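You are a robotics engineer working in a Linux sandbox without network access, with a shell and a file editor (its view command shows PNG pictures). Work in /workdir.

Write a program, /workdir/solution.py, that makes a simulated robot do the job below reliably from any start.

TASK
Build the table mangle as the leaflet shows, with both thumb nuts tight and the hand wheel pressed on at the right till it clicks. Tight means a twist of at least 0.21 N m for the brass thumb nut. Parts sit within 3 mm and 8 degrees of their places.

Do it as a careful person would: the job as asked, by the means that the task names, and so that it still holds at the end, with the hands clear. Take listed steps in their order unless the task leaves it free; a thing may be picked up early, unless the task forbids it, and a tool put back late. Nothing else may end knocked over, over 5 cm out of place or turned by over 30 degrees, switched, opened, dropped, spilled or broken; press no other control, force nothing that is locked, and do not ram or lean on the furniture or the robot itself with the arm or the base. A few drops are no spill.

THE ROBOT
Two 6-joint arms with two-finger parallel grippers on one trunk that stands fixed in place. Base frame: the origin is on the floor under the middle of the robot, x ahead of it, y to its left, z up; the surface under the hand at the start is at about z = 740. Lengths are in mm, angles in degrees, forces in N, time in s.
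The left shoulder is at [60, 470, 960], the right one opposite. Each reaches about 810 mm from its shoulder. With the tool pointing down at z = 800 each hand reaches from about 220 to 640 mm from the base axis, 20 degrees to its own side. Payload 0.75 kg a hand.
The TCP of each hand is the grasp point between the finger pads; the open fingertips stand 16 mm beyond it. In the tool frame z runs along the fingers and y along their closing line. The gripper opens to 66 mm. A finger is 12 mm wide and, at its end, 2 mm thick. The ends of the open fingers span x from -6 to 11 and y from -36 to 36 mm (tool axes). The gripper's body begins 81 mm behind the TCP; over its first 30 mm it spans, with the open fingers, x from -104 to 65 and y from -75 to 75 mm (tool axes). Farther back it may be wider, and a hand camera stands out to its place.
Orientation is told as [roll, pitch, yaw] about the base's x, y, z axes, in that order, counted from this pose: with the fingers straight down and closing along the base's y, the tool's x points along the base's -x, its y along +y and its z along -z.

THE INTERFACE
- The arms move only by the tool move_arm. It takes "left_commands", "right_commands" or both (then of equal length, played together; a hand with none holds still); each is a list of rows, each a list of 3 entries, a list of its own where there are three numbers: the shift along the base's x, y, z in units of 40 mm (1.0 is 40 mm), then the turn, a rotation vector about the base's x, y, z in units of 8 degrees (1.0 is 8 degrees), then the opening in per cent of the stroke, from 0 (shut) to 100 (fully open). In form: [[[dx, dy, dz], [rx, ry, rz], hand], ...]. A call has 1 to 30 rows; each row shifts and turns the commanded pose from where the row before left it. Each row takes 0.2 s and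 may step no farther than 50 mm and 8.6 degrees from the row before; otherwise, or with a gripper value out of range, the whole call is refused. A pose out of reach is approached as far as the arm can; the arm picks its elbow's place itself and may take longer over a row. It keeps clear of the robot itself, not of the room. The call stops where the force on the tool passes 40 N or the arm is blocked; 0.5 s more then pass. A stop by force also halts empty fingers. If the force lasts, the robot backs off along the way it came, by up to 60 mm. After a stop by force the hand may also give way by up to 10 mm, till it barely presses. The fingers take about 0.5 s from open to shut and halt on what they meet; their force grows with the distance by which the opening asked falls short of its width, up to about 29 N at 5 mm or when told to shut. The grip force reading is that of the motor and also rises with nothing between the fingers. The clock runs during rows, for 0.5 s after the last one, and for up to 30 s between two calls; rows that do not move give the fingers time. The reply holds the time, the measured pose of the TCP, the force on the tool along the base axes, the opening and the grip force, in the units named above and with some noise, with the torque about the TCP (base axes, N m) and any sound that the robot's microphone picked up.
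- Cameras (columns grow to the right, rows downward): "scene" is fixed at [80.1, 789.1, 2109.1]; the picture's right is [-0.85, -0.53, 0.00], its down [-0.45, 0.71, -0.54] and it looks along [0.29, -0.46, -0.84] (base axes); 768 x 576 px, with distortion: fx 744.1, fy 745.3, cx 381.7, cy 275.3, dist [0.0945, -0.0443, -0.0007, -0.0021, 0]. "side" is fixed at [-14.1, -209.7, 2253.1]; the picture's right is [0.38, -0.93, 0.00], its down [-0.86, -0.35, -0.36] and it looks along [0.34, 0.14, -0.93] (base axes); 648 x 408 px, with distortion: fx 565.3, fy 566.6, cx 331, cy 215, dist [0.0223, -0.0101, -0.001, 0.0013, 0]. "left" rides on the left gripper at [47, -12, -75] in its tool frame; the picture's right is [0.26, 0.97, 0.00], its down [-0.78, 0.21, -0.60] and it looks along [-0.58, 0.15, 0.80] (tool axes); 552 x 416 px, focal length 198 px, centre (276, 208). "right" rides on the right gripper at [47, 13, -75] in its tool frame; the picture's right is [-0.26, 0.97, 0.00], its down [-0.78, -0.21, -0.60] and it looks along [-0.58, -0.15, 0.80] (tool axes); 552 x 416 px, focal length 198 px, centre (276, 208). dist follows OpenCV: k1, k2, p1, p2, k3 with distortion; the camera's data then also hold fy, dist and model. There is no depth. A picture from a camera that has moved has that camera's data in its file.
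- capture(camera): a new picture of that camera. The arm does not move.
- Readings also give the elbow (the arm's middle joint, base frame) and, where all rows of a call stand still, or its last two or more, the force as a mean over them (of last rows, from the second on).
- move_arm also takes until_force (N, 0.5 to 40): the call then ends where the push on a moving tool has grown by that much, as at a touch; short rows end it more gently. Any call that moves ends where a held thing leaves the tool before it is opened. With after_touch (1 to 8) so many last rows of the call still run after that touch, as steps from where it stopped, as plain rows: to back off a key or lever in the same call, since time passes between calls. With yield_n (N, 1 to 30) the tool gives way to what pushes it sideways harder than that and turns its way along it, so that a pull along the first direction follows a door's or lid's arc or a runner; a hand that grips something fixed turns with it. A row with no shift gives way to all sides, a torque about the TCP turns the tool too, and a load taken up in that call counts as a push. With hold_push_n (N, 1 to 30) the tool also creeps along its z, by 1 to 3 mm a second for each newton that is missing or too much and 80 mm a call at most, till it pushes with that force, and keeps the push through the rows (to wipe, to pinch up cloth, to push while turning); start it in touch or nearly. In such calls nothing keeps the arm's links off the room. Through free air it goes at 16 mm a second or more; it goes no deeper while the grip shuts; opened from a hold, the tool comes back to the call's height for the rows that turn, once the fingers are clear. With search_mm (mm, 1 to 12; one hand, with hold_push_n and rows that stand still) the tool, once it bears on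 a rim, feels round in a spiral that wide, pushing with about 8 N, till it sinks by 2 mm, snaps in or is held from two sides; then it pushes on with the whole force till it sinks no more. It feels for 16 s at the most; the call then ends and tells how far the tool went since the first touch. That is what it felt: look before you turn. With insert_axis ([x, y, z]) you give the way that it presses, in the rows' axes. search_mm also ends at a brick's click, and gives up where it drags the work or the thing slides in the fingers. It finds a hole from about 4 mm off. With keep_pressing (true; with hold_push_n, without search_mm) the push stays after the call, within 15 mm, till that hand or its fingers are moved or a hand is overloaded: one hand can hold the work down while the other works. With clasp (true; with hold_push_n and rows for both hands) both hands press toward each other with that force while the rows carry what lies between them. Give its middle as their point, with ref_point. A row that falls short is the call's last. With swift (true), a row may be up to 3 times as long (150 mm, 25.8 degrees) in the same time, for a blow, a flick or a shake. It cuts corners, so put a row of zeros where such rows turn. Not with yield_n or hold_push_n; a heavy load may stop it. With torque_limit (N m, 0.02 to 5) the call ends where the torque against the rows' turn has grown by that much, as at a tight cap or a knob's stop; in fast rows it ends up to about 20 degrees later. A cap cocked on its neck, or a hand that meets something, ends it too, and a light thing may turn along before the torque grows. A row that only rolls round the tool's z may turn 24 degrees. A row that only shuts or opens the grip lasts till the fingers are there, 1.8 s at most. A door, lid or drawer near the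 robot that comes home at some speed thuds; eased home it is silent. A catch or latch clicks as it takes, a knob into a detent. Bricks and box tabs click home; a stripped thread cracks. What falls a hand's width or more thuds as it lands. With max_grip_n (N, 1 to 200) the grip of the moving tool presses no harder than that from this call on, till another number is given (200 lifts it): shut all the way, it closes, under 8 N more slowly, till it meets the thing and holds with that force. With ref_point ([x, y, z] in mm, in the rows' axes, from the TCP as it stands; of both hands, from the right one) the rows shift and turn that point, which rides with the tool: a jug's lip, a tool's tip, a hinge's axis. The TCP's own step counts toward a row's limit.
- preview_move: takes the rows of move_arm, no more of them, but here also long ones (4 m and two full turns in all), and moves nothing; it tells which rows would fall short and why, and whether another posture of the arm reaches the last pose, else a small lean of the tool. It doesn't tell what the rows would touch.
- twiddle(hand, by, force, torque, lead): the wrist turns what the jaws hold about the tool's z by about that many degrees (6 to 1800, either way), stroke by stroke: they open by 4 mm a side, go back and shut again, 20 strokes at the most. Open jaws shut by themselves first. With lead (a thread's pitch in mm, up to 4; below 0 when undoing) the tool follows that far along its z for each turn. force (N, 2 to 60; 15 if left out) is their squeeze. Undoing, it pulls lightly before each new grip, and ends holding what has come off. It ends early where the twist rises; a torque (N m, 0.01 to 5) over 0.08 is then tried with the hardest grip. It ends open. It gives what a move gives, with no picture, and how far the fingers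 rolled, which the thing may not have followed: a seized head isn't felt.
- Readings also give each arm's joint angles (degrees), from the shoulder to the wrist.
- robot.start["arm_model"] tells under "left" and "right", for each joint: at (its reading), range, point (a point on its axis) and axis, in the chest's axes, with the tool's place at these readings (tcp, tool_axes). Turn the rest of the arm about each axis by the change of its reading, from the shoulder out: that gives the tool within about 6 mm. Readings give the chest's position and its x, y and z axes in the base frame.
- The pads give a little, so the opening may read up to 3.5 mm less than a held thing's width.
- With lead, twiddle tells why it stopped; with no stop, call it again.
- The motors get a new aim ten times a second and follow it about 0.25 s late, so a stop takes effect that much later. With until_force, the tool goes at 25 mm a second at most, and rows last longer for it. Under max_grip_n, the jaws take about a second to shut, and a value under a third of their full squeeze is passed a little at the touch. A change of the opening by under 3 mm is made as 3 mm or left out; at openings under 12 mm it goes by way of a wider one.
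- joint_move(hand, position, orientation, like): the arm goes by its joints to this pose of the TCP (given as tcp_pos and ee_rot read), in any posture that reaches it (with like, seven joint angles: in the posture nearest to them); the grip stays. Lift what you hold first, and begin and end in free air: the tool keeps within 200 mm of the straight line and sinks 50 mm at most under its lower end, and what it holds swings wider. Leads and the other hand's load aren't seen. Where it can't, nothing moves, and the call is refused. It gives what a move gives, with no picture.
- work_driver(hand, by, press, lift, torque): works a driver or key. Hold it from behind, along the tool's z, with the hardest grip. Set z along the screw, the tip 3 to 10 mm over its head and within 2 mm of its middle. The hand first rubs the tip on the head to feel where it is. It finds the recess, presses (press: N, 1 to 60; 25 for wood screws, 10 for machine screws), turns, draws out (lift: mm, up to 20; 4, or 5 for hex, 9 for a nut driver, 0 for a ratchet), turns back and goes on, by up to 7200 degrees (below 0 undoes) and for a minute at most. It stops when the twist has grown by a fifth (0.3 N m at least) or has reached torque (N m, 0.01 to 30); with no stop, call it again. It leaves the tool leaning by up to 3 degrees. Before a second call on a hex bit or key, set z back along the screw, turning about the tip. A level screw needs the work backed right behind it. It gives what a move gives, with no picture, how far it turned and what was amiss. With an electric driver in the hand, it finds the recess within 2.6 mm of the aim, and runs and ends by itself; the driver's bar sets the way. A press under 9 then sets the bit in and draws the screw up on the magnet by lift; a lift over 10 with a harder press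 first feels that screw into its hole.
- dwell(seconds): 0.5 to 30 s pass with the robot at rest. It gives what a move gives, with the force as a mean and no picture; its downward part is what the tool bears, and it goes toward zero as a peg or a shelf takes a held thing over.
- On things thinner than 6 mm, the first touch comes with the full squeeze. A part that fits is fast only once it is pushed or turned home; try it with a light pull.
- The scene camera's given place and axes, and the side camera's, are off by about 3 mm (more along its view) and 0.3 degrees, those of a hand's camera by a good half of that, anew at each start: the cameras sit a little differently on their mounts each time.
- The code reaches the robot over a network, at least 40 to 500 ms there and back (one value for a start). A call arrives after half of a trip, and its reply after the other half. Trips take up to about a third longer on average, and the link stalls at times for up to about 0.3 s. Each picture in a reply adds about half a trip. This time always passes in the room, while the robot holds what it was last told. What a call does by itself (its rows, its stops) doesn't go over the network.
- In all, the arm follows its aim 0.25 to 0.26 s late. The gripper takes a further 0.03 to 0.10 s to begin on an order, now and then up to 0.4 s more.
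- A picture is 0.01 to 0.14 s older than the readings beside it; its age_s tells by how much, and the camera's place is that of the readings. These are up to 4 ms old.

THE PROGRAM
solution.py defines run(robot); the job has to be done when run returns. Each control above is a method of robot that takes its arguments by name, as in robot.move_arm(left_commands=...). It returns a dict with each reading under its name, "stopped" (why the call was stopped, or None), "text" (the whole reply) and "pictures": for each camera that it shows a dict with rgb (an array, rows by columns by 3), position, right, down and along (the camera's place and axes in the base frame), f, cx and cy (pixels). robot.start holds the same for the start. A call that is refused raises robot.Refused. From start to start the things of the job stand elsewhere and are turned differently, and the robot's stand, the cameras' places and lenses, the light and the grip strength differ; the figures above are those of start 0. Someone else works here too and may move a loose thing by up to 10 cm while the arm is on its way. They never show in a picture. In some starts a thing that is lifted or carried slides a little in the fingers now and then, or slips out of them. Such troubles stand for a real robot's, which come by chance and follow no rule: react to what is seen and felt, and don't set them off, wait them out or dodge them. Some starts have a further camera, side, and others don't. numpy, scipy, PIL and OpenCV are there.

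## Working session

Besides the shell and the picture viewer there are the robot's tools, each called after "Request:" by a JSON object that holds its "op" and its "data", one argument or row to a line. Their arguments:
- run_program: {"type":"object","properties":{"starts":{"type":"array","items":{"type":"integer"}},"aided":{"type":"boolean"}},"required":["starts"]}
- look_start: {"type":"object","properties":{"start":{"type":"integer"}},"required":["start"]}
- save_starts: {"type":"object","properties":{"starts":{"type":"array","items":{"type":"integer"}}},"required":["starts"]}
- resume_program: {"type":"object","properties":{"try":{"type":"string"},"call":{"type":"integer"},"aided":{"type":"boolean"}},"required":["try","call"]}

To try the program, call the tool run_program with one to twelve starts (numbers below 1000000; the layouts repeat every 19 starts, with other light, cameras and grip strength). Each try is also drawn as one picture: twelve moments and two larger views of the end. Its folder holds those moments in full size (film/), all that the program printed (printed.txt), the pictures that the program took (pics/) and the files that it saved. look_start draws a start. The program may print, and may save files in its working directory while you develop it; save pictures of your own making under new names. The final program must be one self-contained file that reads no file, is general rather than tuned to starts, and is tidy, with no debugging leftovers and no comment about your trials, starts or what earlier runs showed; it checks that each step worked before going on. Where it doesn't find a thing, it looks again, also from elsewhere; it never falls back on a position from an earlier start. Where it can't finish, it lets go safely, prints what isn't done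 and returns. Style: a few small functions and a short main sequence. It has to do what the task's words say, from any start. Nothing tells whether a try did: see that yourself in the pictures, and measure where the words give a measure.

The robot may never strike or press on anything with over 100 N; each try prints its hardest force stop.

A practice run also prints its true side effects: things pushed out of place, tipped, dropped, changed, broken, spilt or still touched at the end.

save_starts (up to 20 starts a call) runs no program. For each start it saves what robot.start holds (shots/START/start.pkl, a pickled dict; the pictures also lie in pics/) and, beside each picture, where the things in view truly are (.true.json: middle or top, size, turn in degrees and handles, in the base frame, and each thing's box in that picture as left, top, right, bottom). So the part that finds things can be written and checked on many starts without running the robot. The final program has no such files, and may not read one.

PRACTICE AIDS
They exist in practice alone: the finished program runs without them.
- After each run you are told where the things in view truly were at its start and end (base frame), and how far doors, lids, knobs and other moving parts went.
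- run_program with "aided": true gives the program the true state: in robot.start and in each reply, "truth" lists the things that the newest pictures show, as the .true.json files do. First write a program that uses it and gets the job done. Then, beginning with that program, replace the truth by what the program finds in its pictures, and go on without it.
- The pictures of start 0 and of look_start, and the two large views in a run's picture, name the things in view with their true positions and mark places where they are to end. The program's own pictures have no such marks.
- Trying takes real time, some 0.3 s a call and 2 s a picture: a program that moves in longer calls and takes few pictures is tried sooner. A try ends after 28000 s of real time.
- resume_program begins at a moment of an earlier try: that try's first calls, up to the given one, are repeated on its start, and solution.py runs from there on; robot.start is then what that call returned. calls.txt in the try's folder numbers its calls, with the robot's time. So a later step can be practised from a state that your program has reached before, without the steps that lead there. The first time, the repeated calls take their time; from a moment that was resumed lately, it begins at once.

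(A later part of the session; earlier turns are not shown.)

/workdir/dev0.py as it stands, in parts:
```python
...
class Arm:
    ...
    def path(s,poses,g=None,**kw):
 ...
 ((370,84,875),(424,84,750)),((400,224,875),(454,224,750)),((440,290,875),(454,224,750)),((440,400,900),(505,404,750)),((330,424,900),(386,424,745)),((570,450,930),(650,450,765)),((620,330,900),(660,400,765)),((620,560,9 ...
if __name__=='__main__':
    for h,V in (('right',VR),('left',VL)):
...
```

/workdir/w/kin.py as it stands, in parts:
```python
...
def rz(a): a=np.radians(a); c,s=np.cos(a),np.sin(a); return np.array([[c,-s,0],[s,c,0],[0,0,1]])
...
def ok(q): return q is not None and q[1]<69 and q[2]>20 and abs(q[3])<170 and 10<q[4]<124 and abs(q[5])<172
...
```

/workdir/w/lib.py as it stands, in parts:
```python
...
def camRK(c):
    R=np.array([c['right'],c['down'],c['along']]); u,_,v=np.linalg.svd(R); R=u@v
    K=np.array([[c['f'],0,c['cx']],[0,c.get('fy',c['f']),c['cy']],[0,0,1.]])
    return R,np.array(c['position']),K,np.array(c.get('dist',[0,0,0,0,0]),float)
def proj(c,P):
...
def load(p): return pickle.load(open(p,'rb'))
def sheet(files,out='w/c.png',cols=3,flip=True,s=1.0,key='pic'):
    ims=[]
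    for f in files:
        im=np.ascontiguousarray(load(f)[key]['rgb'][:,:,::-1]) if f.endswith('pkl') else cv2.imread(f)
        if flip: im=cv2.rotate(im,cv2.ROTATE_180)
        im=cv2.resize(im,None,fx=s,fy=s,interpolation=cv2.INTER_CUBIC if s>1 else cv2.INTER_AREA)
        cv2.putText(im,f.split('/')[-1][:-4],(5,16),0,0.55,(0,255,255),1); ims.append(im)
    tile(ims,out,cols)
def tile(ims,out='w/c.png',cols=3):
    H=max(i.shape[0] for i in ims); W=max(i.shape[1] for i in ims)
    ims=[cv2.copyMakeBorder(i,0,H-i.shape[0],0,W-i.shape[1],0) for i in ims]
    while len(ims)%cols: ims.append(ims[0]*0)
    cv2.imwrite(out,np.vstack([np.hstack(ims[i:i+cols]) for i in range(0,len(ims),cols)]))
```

View /workdir/w/c.png

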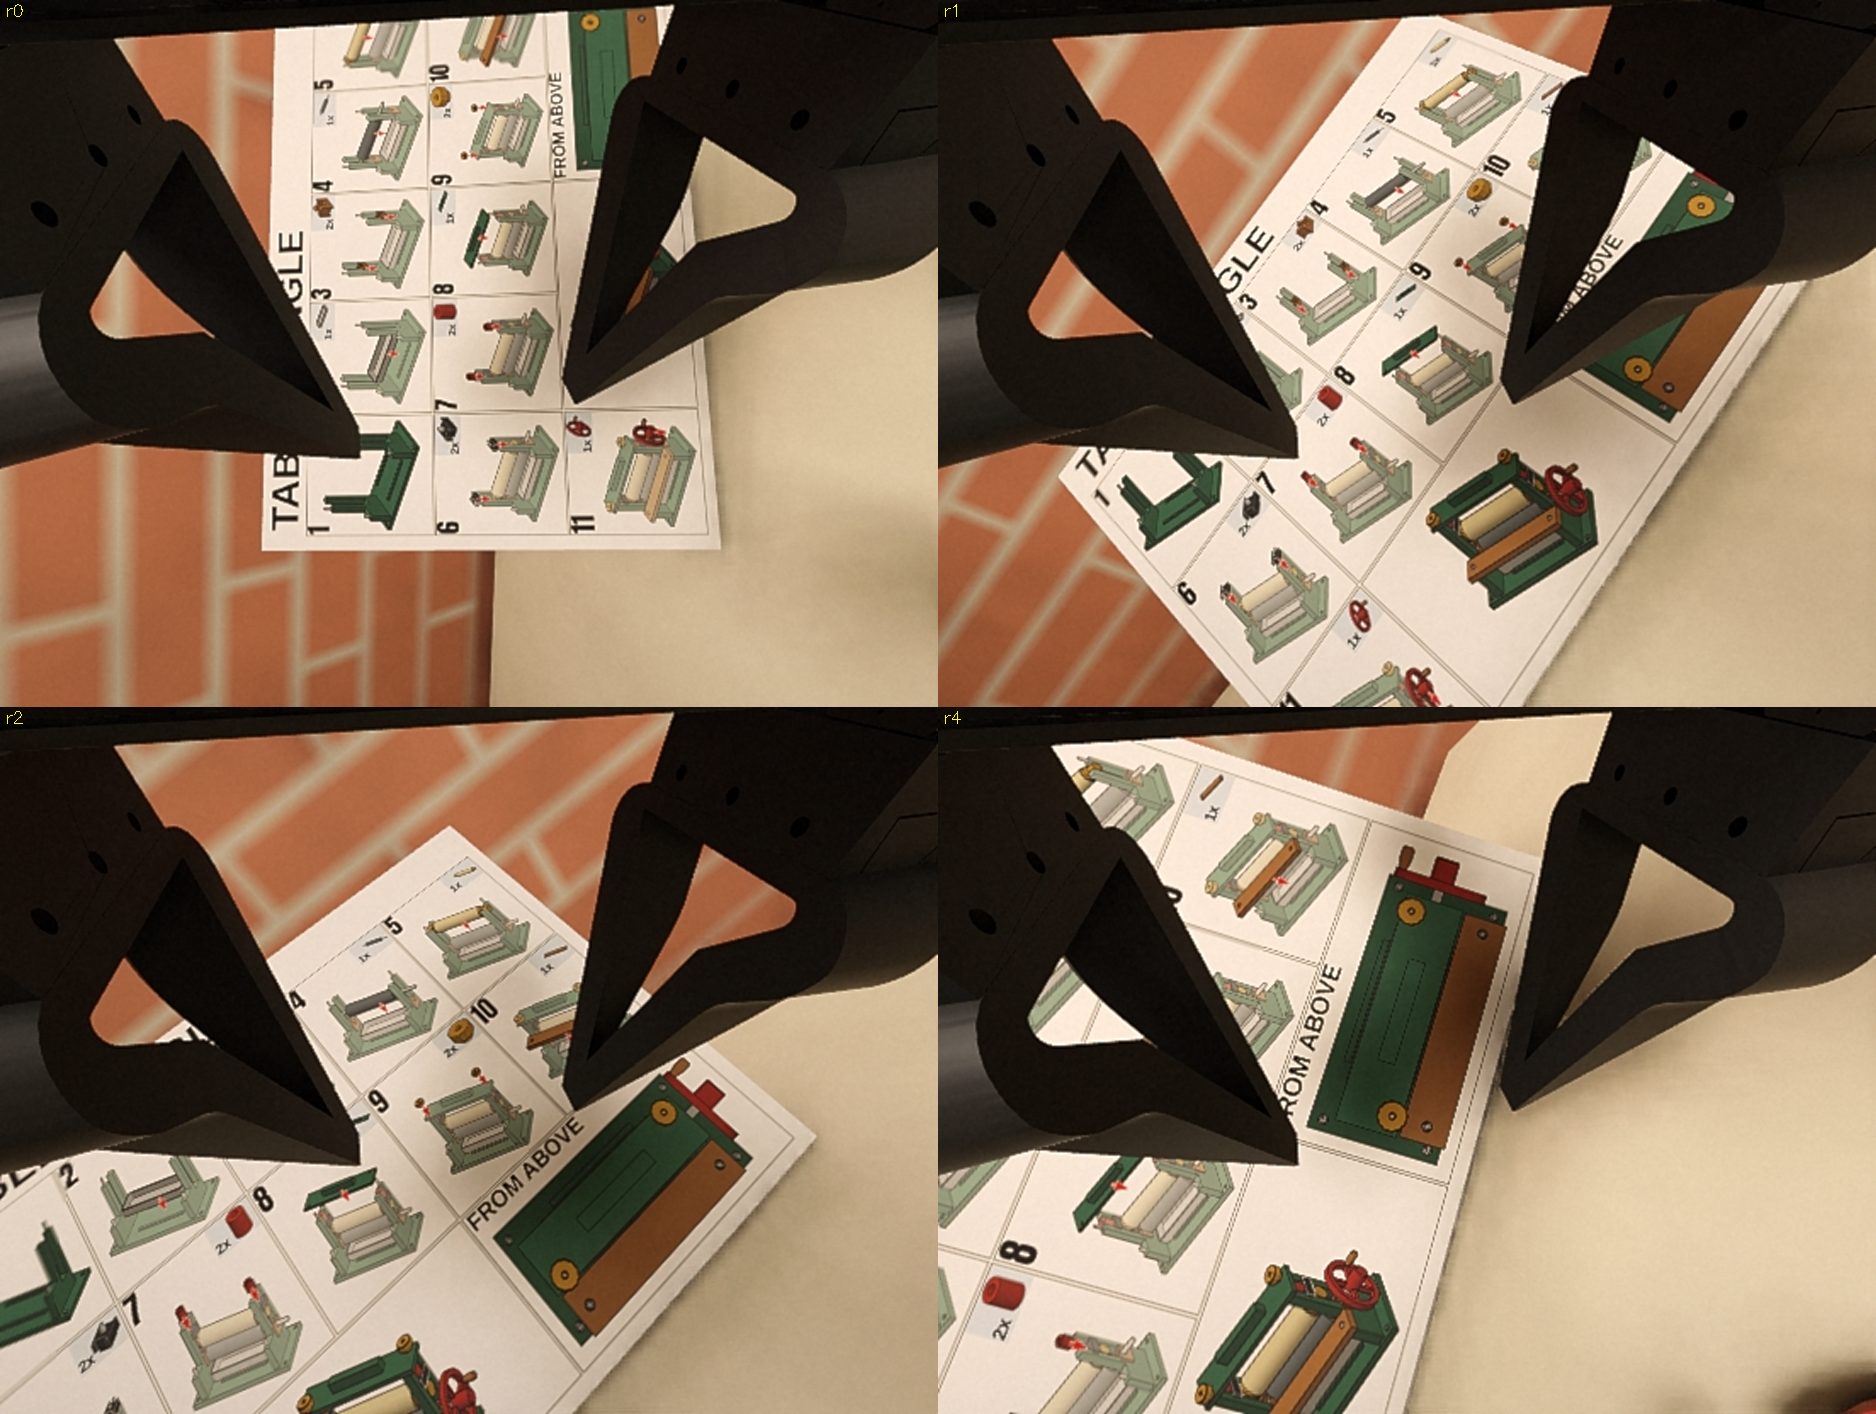

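View /workdir/w/c2.png

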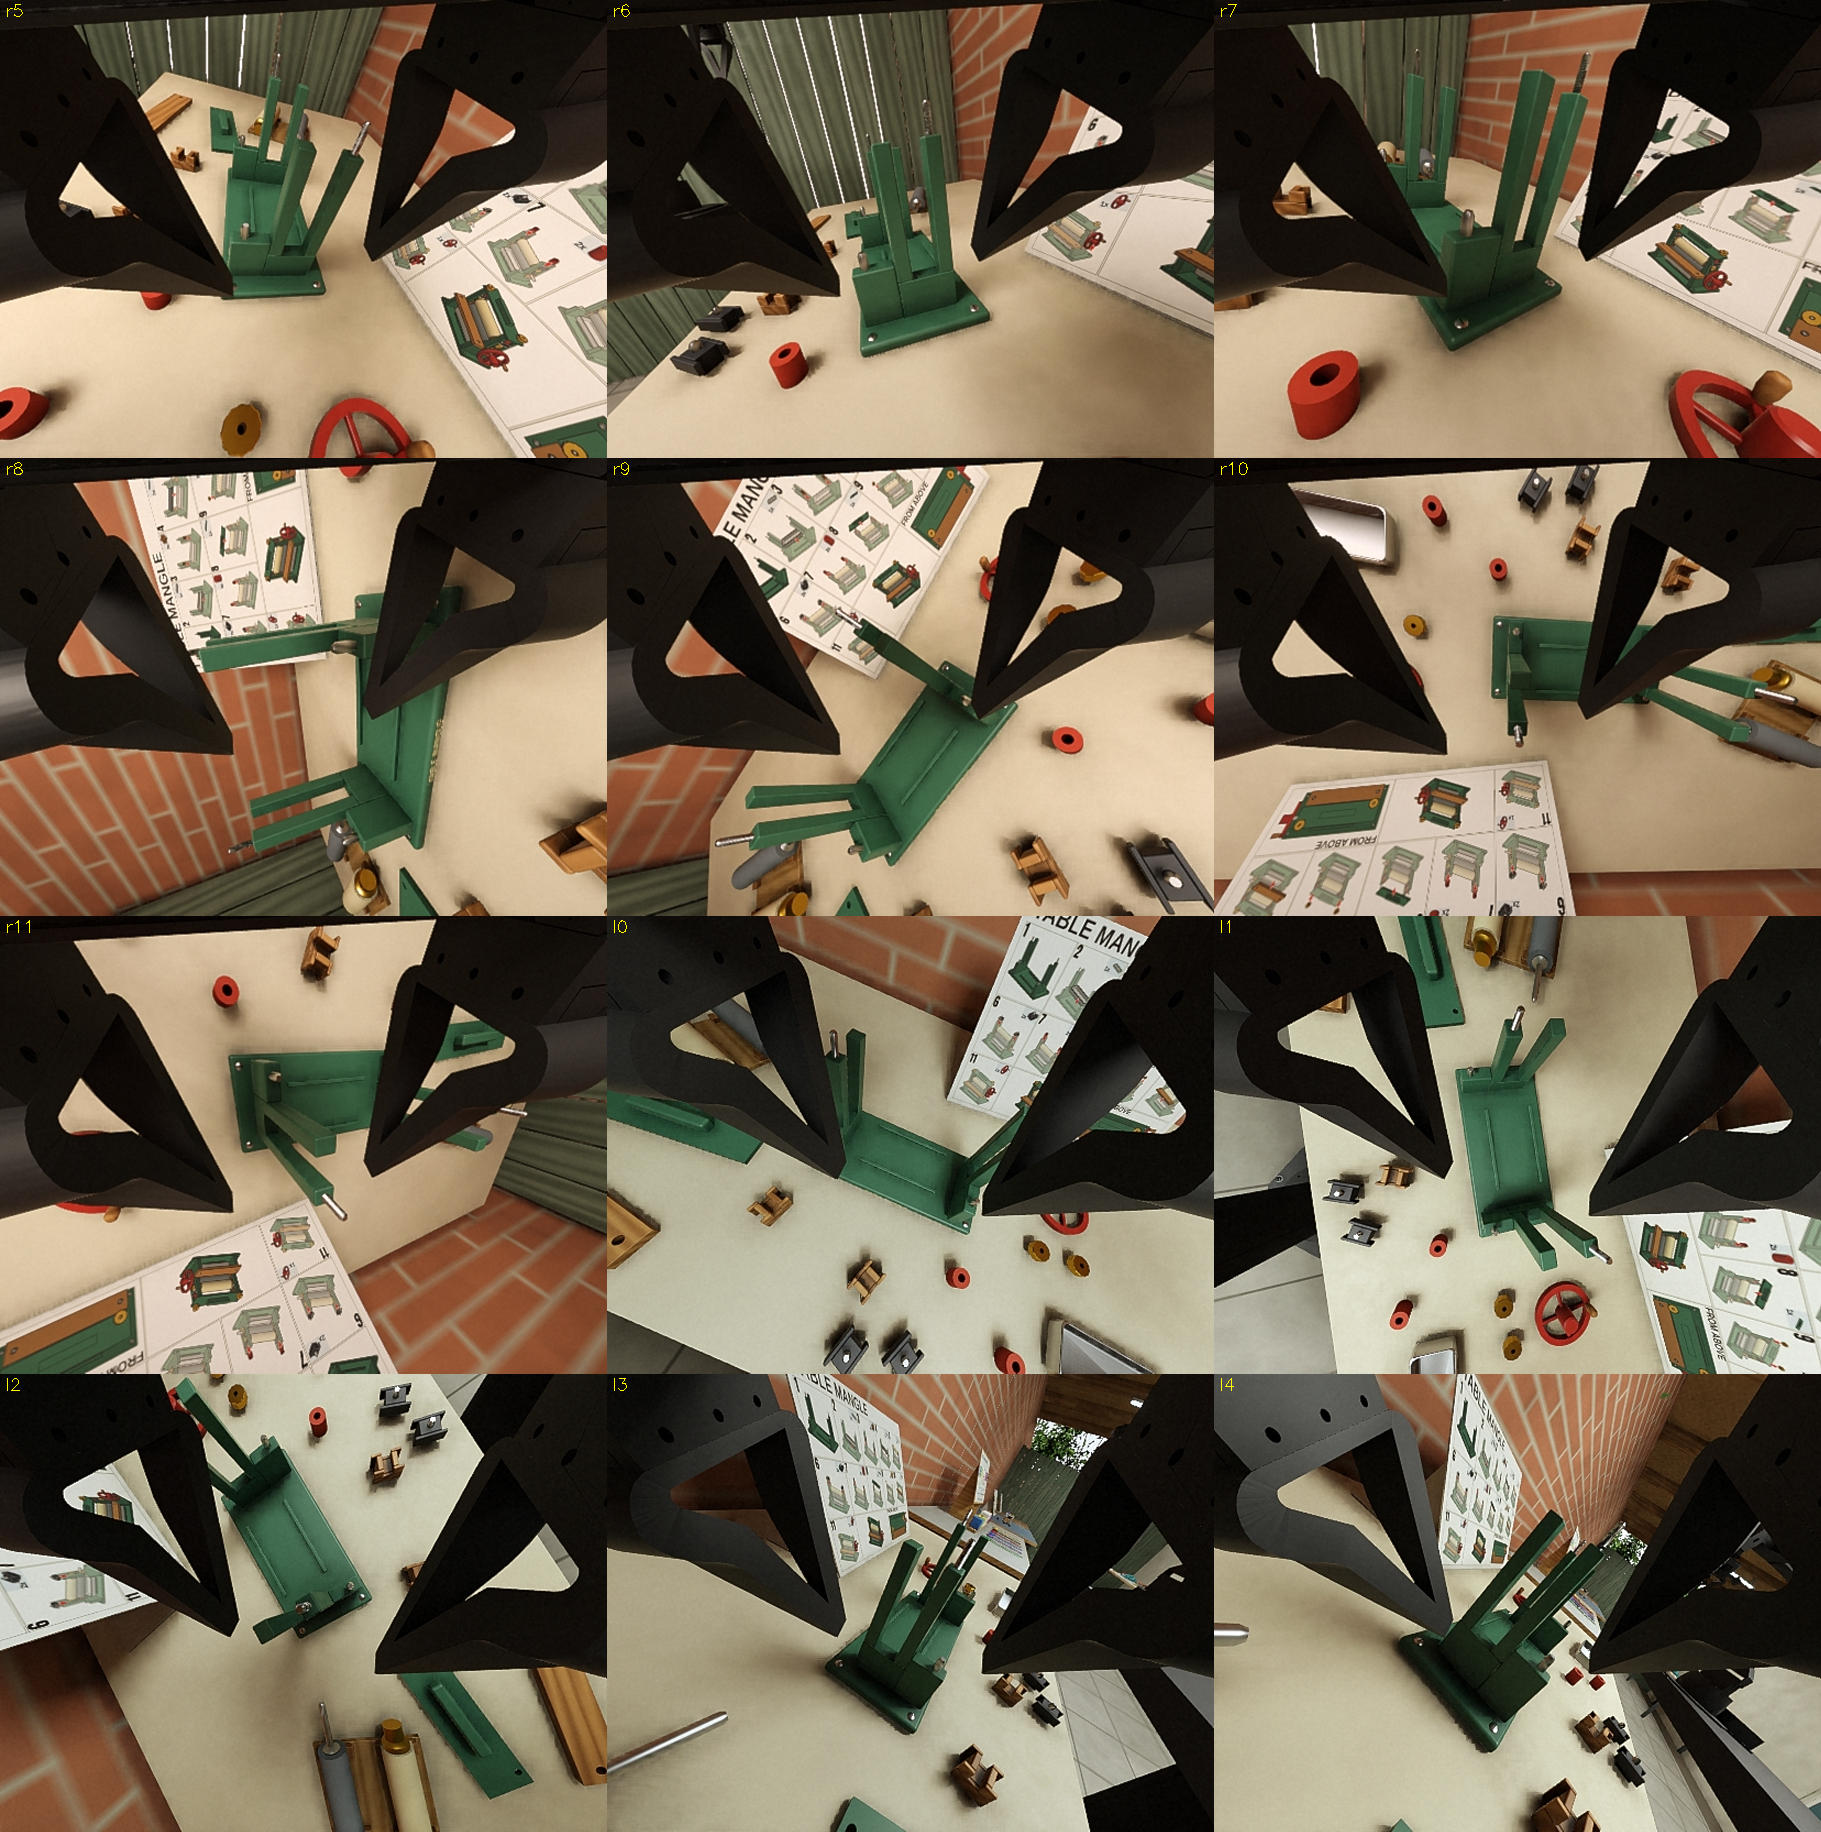

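```bash
cd /workdir; python3 -c "
import sys; sys.path.insert(0,'w')
from lib import *
sheet([f'runs/005_start2/{k}.pkl' for k in 'r12 r13 r14 r16 r17 l8 l9 l10 l12 l13 l14 l15'.split()],out='w/c2.png',cols=3,s=1.1)
"
```

```text
(no output)
```

View /workdir/w/c2.png

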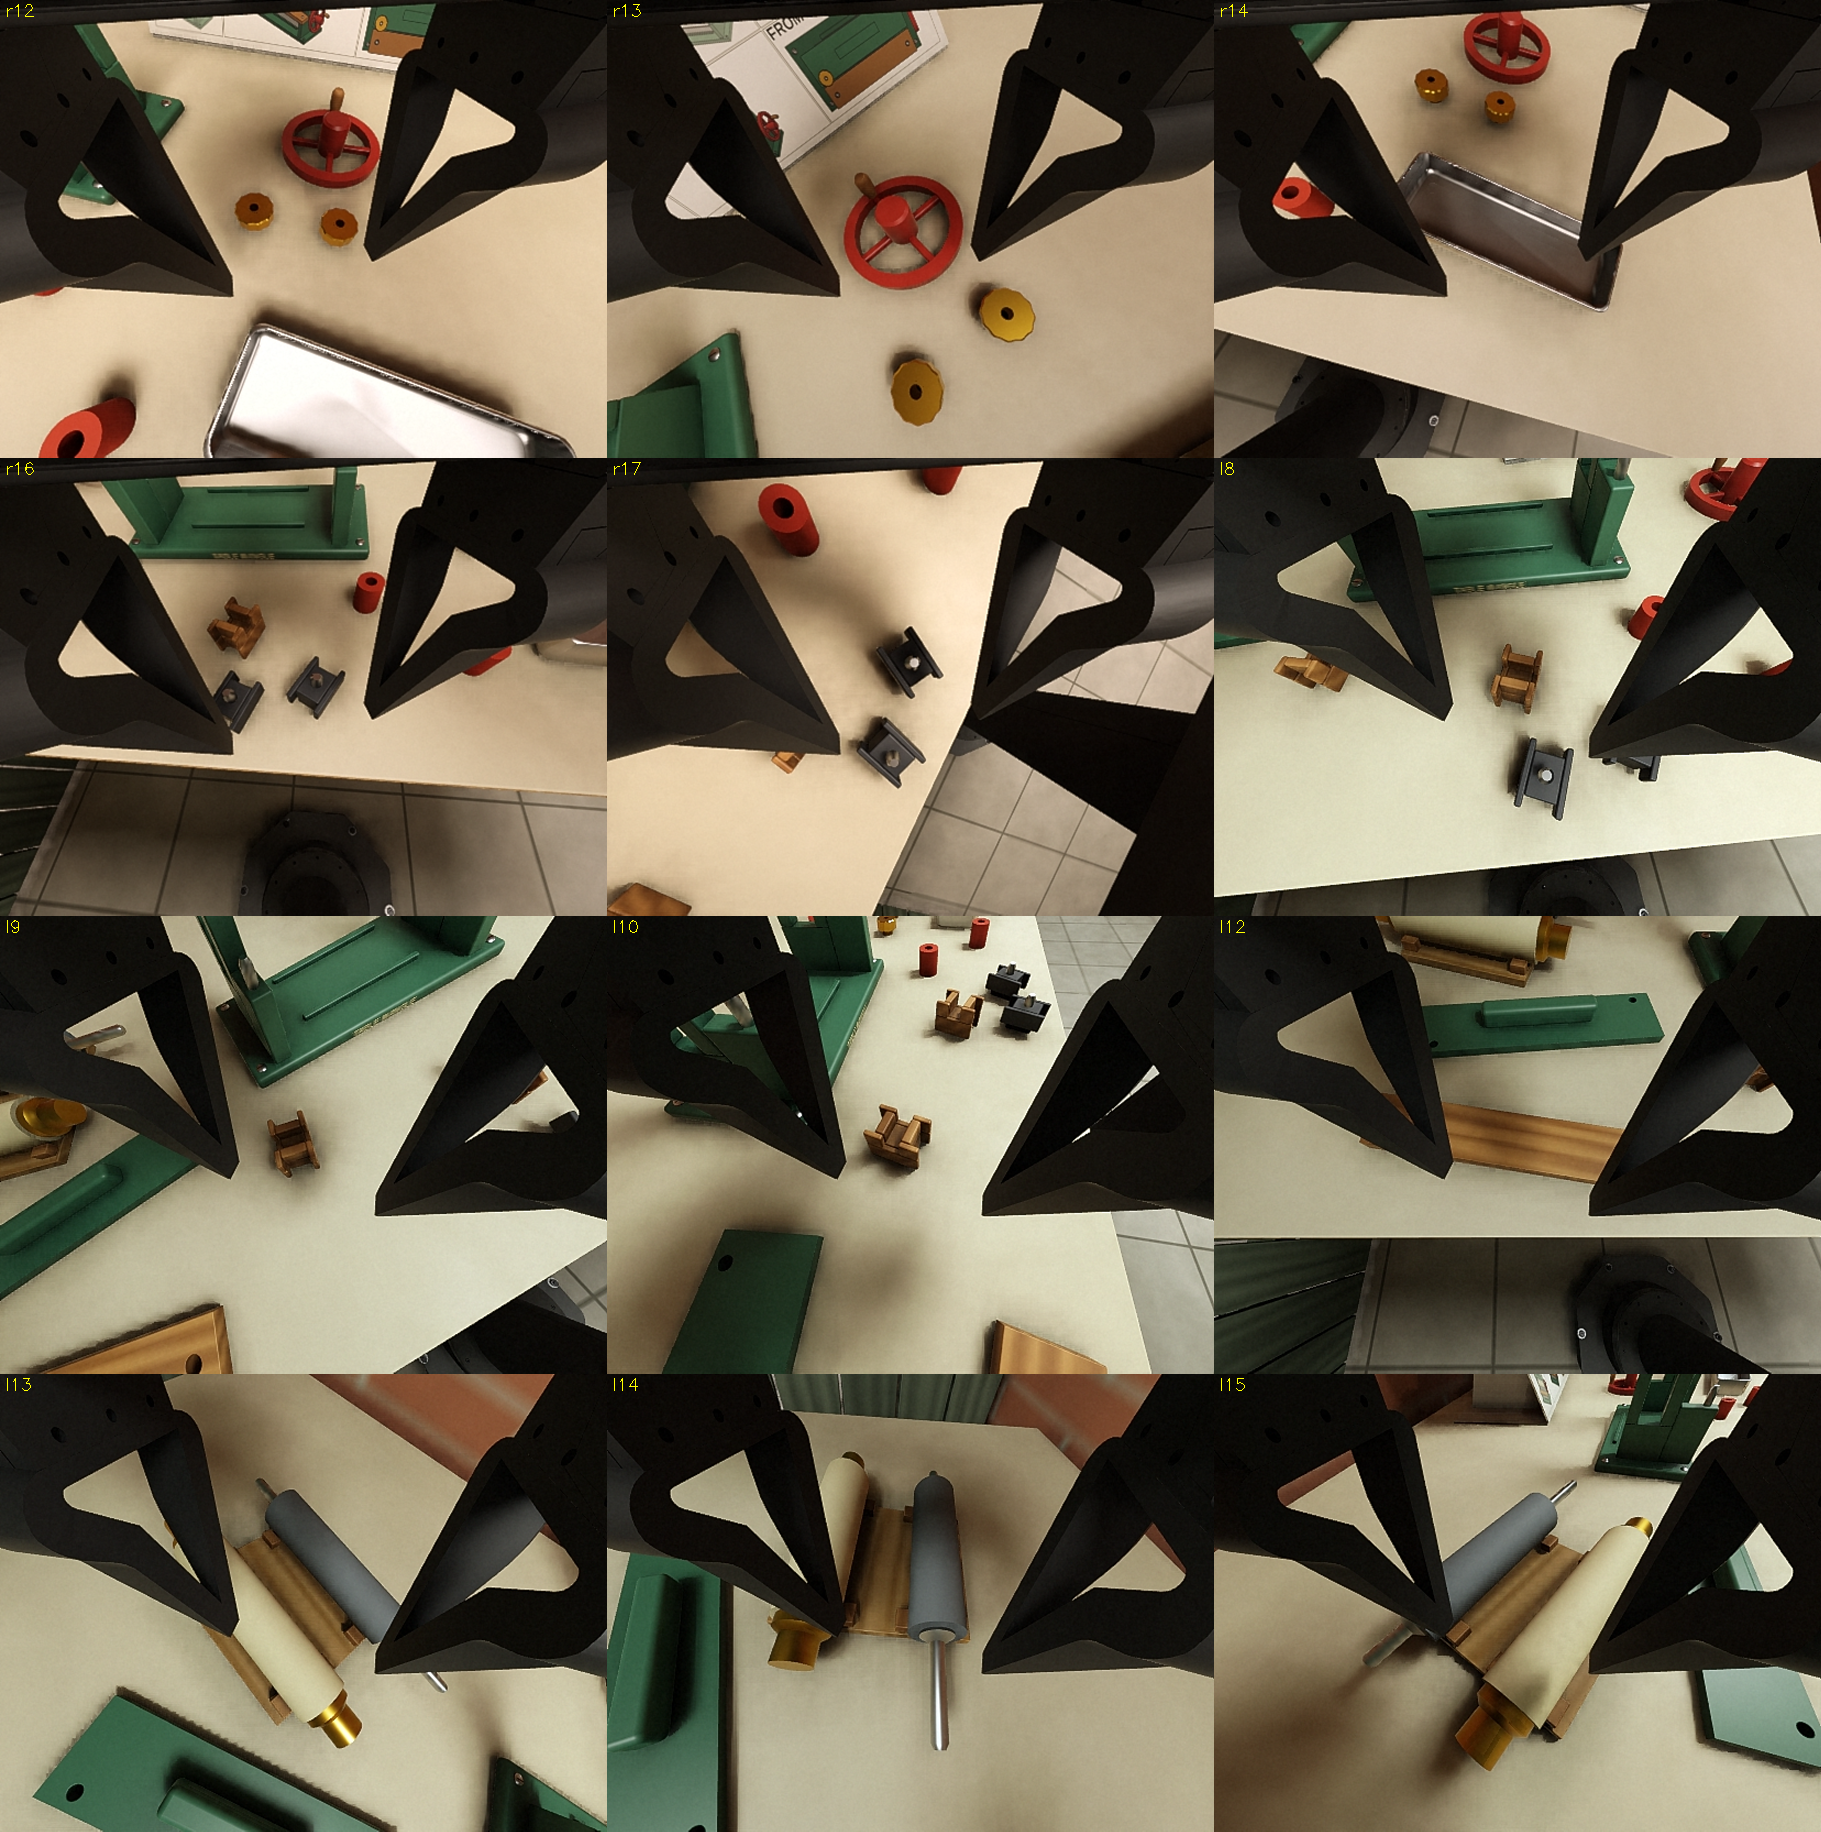

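```bash
cd /workdir
cat > w/geo.py <<'E'
import numpy as np, cv2
from scipy.spatial import ConvexHull
from scipy.spatial.transform import Rotation as Rot
def box(x0,x1,y0,y1,z0,z1): return np.array([[x,y,z] for x in(x0,x1) for y in(y0,y1) for z in(z0,z1)],float)
def rod(r,z0,z1,x=0,y=0,r1=None,n=24):
    a=np.arange(n)*2*np.pi/n; r1=r if r1 is None else r1; k=1+np.pi**2/n**2/3
    return np.vstack([np.c_[x+k*q*np.cos(a),y+k*q*np.sin(a),np.full(n,z)] for q,z in((r,z0),(r1,z1))])
def hull(V):
    H=ConvexHull(V); eq=H.equations; key=np.round(eq/[1,1,1,100],4); _,i,inv=np.unique(key+0.,axis=0,return_index=True,return_inverse=True); inv=inv.ravel()
    E=[]
    for s,(tri,nb) in enumerate(zip(H.simplices,H.neighbors)):
        for k in range(3):
            if nb[k]>s and eq[s,:3]@eq[nb[k],:3]<0.9999: E.append((tri[(k+1)%3],tri[(k+2)%3],s,nb[k]))
    return eq[i],np.array(E),eq[:,:3]
class Model:
    def __init__(s,solids,step=3):
        s.V=np.vstack([v for v,_ in solids]); s.planes=[]; s.cols=[c for _,c in solids]; A=[];B=[];T=[];N1=[];N2=[];C=[]; o=0
        for k,(v,c) in enumerate(solids):
            pl,E,nn=hull(v); s.planes.append(pl)
            for a,b,f,g in E:
                n=max(1,int(round(np.linalg.norm(v[a]-v[b])/step)))
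                for t in (np.arange(n)+.5)/n: A.append(a+o);B.append(b+o);T.append(t);N1.append(nn[f]);N2.append(nn[g]);C.append(k)
            o+=len(v)
        s.A,s.B,s.T,s.N1,s.N2,s.C=map(np.array,(A,B,T,N1,N2,C)); s.P=s.pts(s.V); d=s.V[s.B]-s.V[s.A]; s.D=d/np.linalg.norm(d,axis=1)[:,None]
    def pts(s,V): return V[s.A]*(1-s.T[:,None])+V[s.B]*s.T[:,None]
    def cast(s,o,D):
        best=np.full(len(D),np.inf); idx=np.full(len(D),-1); N=np.zeros((len(D),3))
        for k,pl in enumerate(s.planes):
            if s.cols[k]=='hole': continue
            den=D@pl[:,:3].T; den[abs(den)<1e-12]=1e-12; t=-(pl[:,:3]@o+pl[:,3])/den
            tin=np.where(den<0,t,-np.inf); j=tin.argmax(1); ti=tin.max(1); to=np.where(den>0,t,np.inf).min(1)
            m=(ti<to)&(ti>0)&(ti<best); best[m]=ti[m]; idx[m]=k; N[m]=pl[j[m],:3]
        return best,idx,N
def T4(R=np.eye(3),p=(0,0,0)):
    T=np.eye(4); T[:3,:3]=R; T[:3,3]=p; return T
def ap(T,P): return P@T[:3,:3].T+T[:3,3]
inv=np.linalg.inv
def expT(x): return T4(Rot.from_rotvec(x[3:],degrees=True).as_matrix(),x[:3])
def logT(T): return np.r_[T[:3,3],Rot.from_matrix(T[:3,:3]).as_rotvec(degrees=True)]
class Cam:
    def __init__(s,c):
        R=np.array([c['right'],c['down'],c['along']]).T; u,_,v=np.linalg.svd(R); s.T=T4(u@v,c['position'])
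        s.f,s.c=c['f'],np.array([c['cx'],c['cy']]); rgb=np.ascontiguousarray(c['rgb'])
        if 'dist' in c:
            K=np.array([[c['f'],0,c['cx']],[0,c['fy'],c['cy']],[0,0,1.]]); K2=K.copy(); K2[1,1]=c['f']
            m=cv2.initUndistortRectifyMap(K,np.array(c['dist'],float),None,K2,rgb.shape[1::-1],cv2.CV_32FC1); rgb=cv2.remap(rgb,*m,cv2.INTER_CUBIC)
        s.rgb=rgb; s.F=rgb.astype(np.float32); s.mask=np.zeros(rgb.shape[:2],np.uint8)
    def px(s,Pc): return s.f*Pc[:,:2]/Pc[:,2:]+s.c
    def dirs(s,uv): return np.c_[(uv-s.c)/s.f,np.ones(len(uv))]
def samp(im,uv): 
    u=uv.astype(np.float32); return cv2.remap(im,np.ascontiguousarray(u[...,0]),np.ascontiguousarray(u[...,1]),cv2.INTER_LINEAR,borderMode=cv2.BORDER_REPLICATE)
def edges(cam,M,T):
    "T: model in camera. visible samples"
    Ti=inv(T); o=Ti[:3,3]; v=o-M.P; a,b=(v*M.N1).sum(1)>0,(v*M.N2).sum(1)>0
    i=np.where((a!=b)|(a&b&((M.N1*M.N2).sum(1)<.85)))[0]; Pc=ap(T,M.P[i]); k=Pc[:,2]>15; i,Pc=i[k],Pc[k]
    uv=cam.px(Pc); H,W=cam.mask.shape; k=(uv>3).all(1)&(uv<[W-4,H-4]).all(1); i,Pc,uv=i[k],Pc[k],uv[k]
    k=cam.mask[uv[:,1].astype(int),uv[:,0].astype(int)]==0; i,Pc,uv=i[k],Pc[k],uv[k]
    if len(i)==0: return i,uv,uv,i,i
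    t,_,_=M.cast(o,M.P[i]-o); k=t>1-.4/Pc[:,2]; i,Pc,uv=i[k],Pc[k],uv[k]
    d=cam.px(Pc+.01*M.D[i]@T[:3,:3].T)-uv; n=np.c_[d[:,1],-d[:,0]]/np.maximum(np.linalg.norm(d,axis=1),1e-9)[:,None]
    t1,i1,n1=M.cast(o,cam.dirs(uv+n*1.2)@Ti[:3,:3].T); t2,i2,n2=M.cast(o,cam.dirs(uv-n*1.2)@Ti[:3,:3].T)
    cols=np.array(M.cols+['bg']); c1,c2=cols[i1],cols[i2]
    k=(c1!=c2)|((c1!='bg')&((n1*n2).sum(1)<.85))|(cols[M.C[i]]=='hole')
    sw=(t1<t2); n[sw]*=-1; cin=np.where(sw,c1,c2); cout=np.where(sw,c2,c1)
    return i[k],uv[k],n[k],cin[k],cout[k]
def draw(cam,items,s=3,pad=15,roi=None):
    U=[edges(cam,M,T)[1] for M,T in items]; A=np.vstack(U)
    if roi is None:
        if len(A)==0: return np.zeros((10,10,3),np.uint8)
        x0,y0=np.maximum(A.min(0)-pad,0).astype(int); x1,y1=(A.max(0)+pad).astype(int)
    else: x0,y0,x1,y1=roi
    im=cam.rgb[y0:y1,x0:x1,::-1]
    if s>50: s=s/max(im.shape[:2])
    im=cv2.resize(im,None,fx=s,fy=s,interpolation=cv2.INTER_CUBIC)
    for u in A: cv2.circle(im,tuple(int(v) for v in np.round(((u-[x0,y0]+.5)*s-.5)*16)),10,(255,0,255),-1,cv2.LINE_AA,4)
    return im
E
cat > w/fitframe.py <<'E'
import sys; sys.path.insert(0,'/workdir/w')
from lib import *; from kin import *; from geo import *
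np.set_printoptions(precision=2,suppress=True,linewidth=200)
D0=dict(bx0=-72,bx1=48,by=125,bz=12,y0=86,y1=102,s=12,px=28,top=170,zs=45,fx=-68,fz=62,fy0=86,fy1=102)
def frame(d):
    S=[(box(d['bx0'],d['bx1'],-d['by'],d['by'],0,d['bz']),'green')]
    for g in (-1,1):
        y0,y1=g*d['y0'],g*d['y1']
        S+=[(box(d['s'],d['px'],y0,y1,d['zs'],d['top']),'green'),(box(-d['s'],-d['px'],y0,y1,d['zs'],d['top']),'green'),(box(-d['px'],d['px'],y0,y1,d['bz'],d['zs']),'green'),(box(d['fx'],-d['px'],g*d['fy0'],g*d['fy1'],d['bz'],d['fz']),'green')]
    return S
def green(cam):
    F=cv2.GaussianBlur(cam.F,(0,0),.6)+4; return np.clip(np.log(F[...,1]/F[...,0])/.35,0,1)
def search(cam,uv,n,cin,cout,rng,G):
    s=np.arange(-rng-1,rng+1.01,.5); Q=uv[:,None]+s[None,:,None]*n[:,None]
    L=samp(np.sqrt(cam.F),Q); g=np.linalg.norm(L[:,2:]-L[:,:-2],axis=2)
    if rng>3:
        p=samp(G,Q); g=np.where((cout=='bg')[:,None],p[:,:-2]-p[:,2:],0)*5
    g=g*(samp(cam.mask.astype(np.float32),Q)[:,1:-1]==0); s=s[1:-1]
    j=np.clip((g*np.exp(-.5*(s/rng)**2)).argmax(1),1,len(s)-2); r=np.arange(len(j)); a,b,c=g[r,j-1],g[r,j],g[r,j+1]
    off=s[j]+.25*np.clip((a-c)/np.minimum(a-2*b+c,-1e-6),-2,2)
    return off,(b>=a)&(b>=c)&(b>.5)
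def fit(cam,M,T,ranges=(25,25,18,12,8,6,4,3,2,2),sig=(8,8,8,5,5,5)):
    G=green(cam); T0=T
    for rng in ranges:
        i,uv,n,ci,co=edges(cam,M,T)
        if len(i)<20: return None
        off,okk=search(cam,uv,n,ci,co,rng,G); i,uv,n,off=i[okk],uv[okk],n[okk],off[okk]; tg=uv+n*off[:,None]
        for it in range(4):
            Pc=ap(T,M.P[i]); u=cam.px(Pc); r=((tg-u)*n).sum(1)
            J=np.array([((cam.px(ap(expT(e*1e-3),Pc))-u)*n).sum(1)/1e-3 for e in np.eye(6)]).T
            w=1/(1+(r/(rng*.3))**2)/(rng*1.)**2; Pm=np.diag(1/np.array(sig)**2.)
            T=expT(np.linalg.solve(J.T@(J*w[:,None])+Pm,J.T@(r*w)-Pm@logT(T@inv(T0))))@T
    return T,i,n,tg,r
def fmask(cam):
    d=(cv2.GaussianBlur(cam.F,(0,0),1.5).max(2)<48)&(green(cam)<.5); d=cv2.morphologyEx(d.astype(np.uint8),cv2.MORPH_OPEN,np.ones((7,7)))
    cam.mask=cv2.dilate(d,np.ones((9,9)))
def bundle(V,build,d,free,fixed_pose=()):
    M=Model(build(d)); VV=lambda d:np.vstack([v for v,_ in build(d)]); P0=M.pts(VV(d)); dP=[(M.pts(VV({**d,k:d[k]+.01}))-P0)/.01 for k in free]
    H=np.eye(len(free))*.05; g=np.zeros(len(free)); rs=[]
    for v in V:
        cam=v['cam']; o=fit(cam,M,v['T'],(3,2,2))
        if o is None: continue
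        T,i,n,tg,r=o; v['T']=T; v['r']=r; Pc=ap(T,M.P[i]); u=cam.px(Pc)
        J=np.array([((cam.px(ap(expT(e*1e-3),Pc))-u)*n).sum(1)/1e-3 for e in np.eye(6)]).T
        K=np.array([((cam.px(ap(T,M.P[i]+.01*p[i]))-u)*n).sum(1)/.01 for p in dP]).T
        w=1/(1+(r/.6)**2); A=J.T@(J*w[:,None])+np.eye(6)*1e-3; B=J.T@(K*w[:,None])
        H+=K.T@(K*w[:,None])-B.T@np.linalg.solve(A,B); g+=K.T@(r*w)-B.T@np.linalg.solve(A,J.T@(r*w)); rs+=list(r)
    x=np.linalg.solve(H,g); print('med',np.median(np.abs(rs)))
    return {**d,**{k:round(float(d[k]+a),2) for k,a in zip(free,x)}}
if __name__=='__main__':
    M=Model(frame(D0)); W=T4(rz(0),[599,102,740]); ims=[];V=[]
    for k in 'r5 r6 r7 r8 r9 r10 r11 l0 l1 l2 l3 l4'.split():
        o=load(f'runs/005_start2/{k}.pkl'); cam=Cam(o['pic']); fmask(cam); T=fit(cam,M,inv(cam.T)@W)[0]; V.append(dict(cam=cam,T=T,k=k))
    d=D0
    for it in range(14): d=bundle(V,frame,d,[k for k in d if k!='by'])
    print(d); M=Model(frame(d))
    for v in V: print(v['k'],logT(inv(W)@v['cam'].T@v['T']),np.median(abs(v['r']))); ims.append(draw(v['cam'],[(M,v['T'])],s=460))
    tile(ims,cols=4); pickle.dump((d,V),open('w/ff.pkl','wb'))
E
time python3 w/fitframe.py
```

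```text
med 0.5053994078473165
med 0.479174055098442
med 0.40741560642810803
med 0.35440374704903305
med 0.3214546085776401
med 0.30692209271816157
med 0.28809323178715496
med 0.2829503618256145
med 0.2634746117849521
med 0.2792801886303554
med 0.2756524428745452
med 0.27373380246471324
med 0.2625118648263325
med 0.2595004490196229
{'bx0': -69.74, 'bx1': 48.66, 'by': 125, 'bz': 8.96, 'y0': 87.91, 'y1': 102.84, 's': 12.93, 'px': 26.1, 'top': 164.77, 'zs': 47.32, 'fx': -63.62, 'fz': 64.12, 'fy0': 88.07, 'fy1': 102.43}
r5 [-14.67   4.36   3.46   1.03  -0.45   2.38] 0.27545583822168646
r6 [-4.33  3.94 10.74  1.8  -2.19  0.96] 0.38664622667269
r7 [-9.79  0.81  1.72  0.19 -0.39  1.63] 0.3473585779328706
r8 [  4.55 -17.51  -3.2   -2.26  -0.96  -1.83] 0.3578364751949802
r9 [-2.06  4.38  5.49  1.17 -1.31  1.43] 0.32213622569049793
r10 [-14.22  -3.86  -5.12  -0.68   0.47   2.43] 0.29080735317464207
r11 [-13.94  -8.38  -7.47  -1.37   0.73   1.39] 0.25394538561612356
l0 [-9.25  2.43 -0.58  1.23  0.38 -1.29] 0.2281037786887966
l1 [-9.41  2.17 -0.7   1.05  0.13 -1.52] 0.22858041632520004
l2 [-10.83   6.4    0.52   1.56   0.7    0.14] 0.17918609906574404
l3 [-15.56  -1.38   0.83   0.26   0.57  -1.58] 0.15433367035107803
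l4 [-14.89  -3.45   3.18  -0.27   0.22  -1.75] 0.18878625992609568
real	0m5.476s
user	0m5.220s
sys	0m0.384s
```

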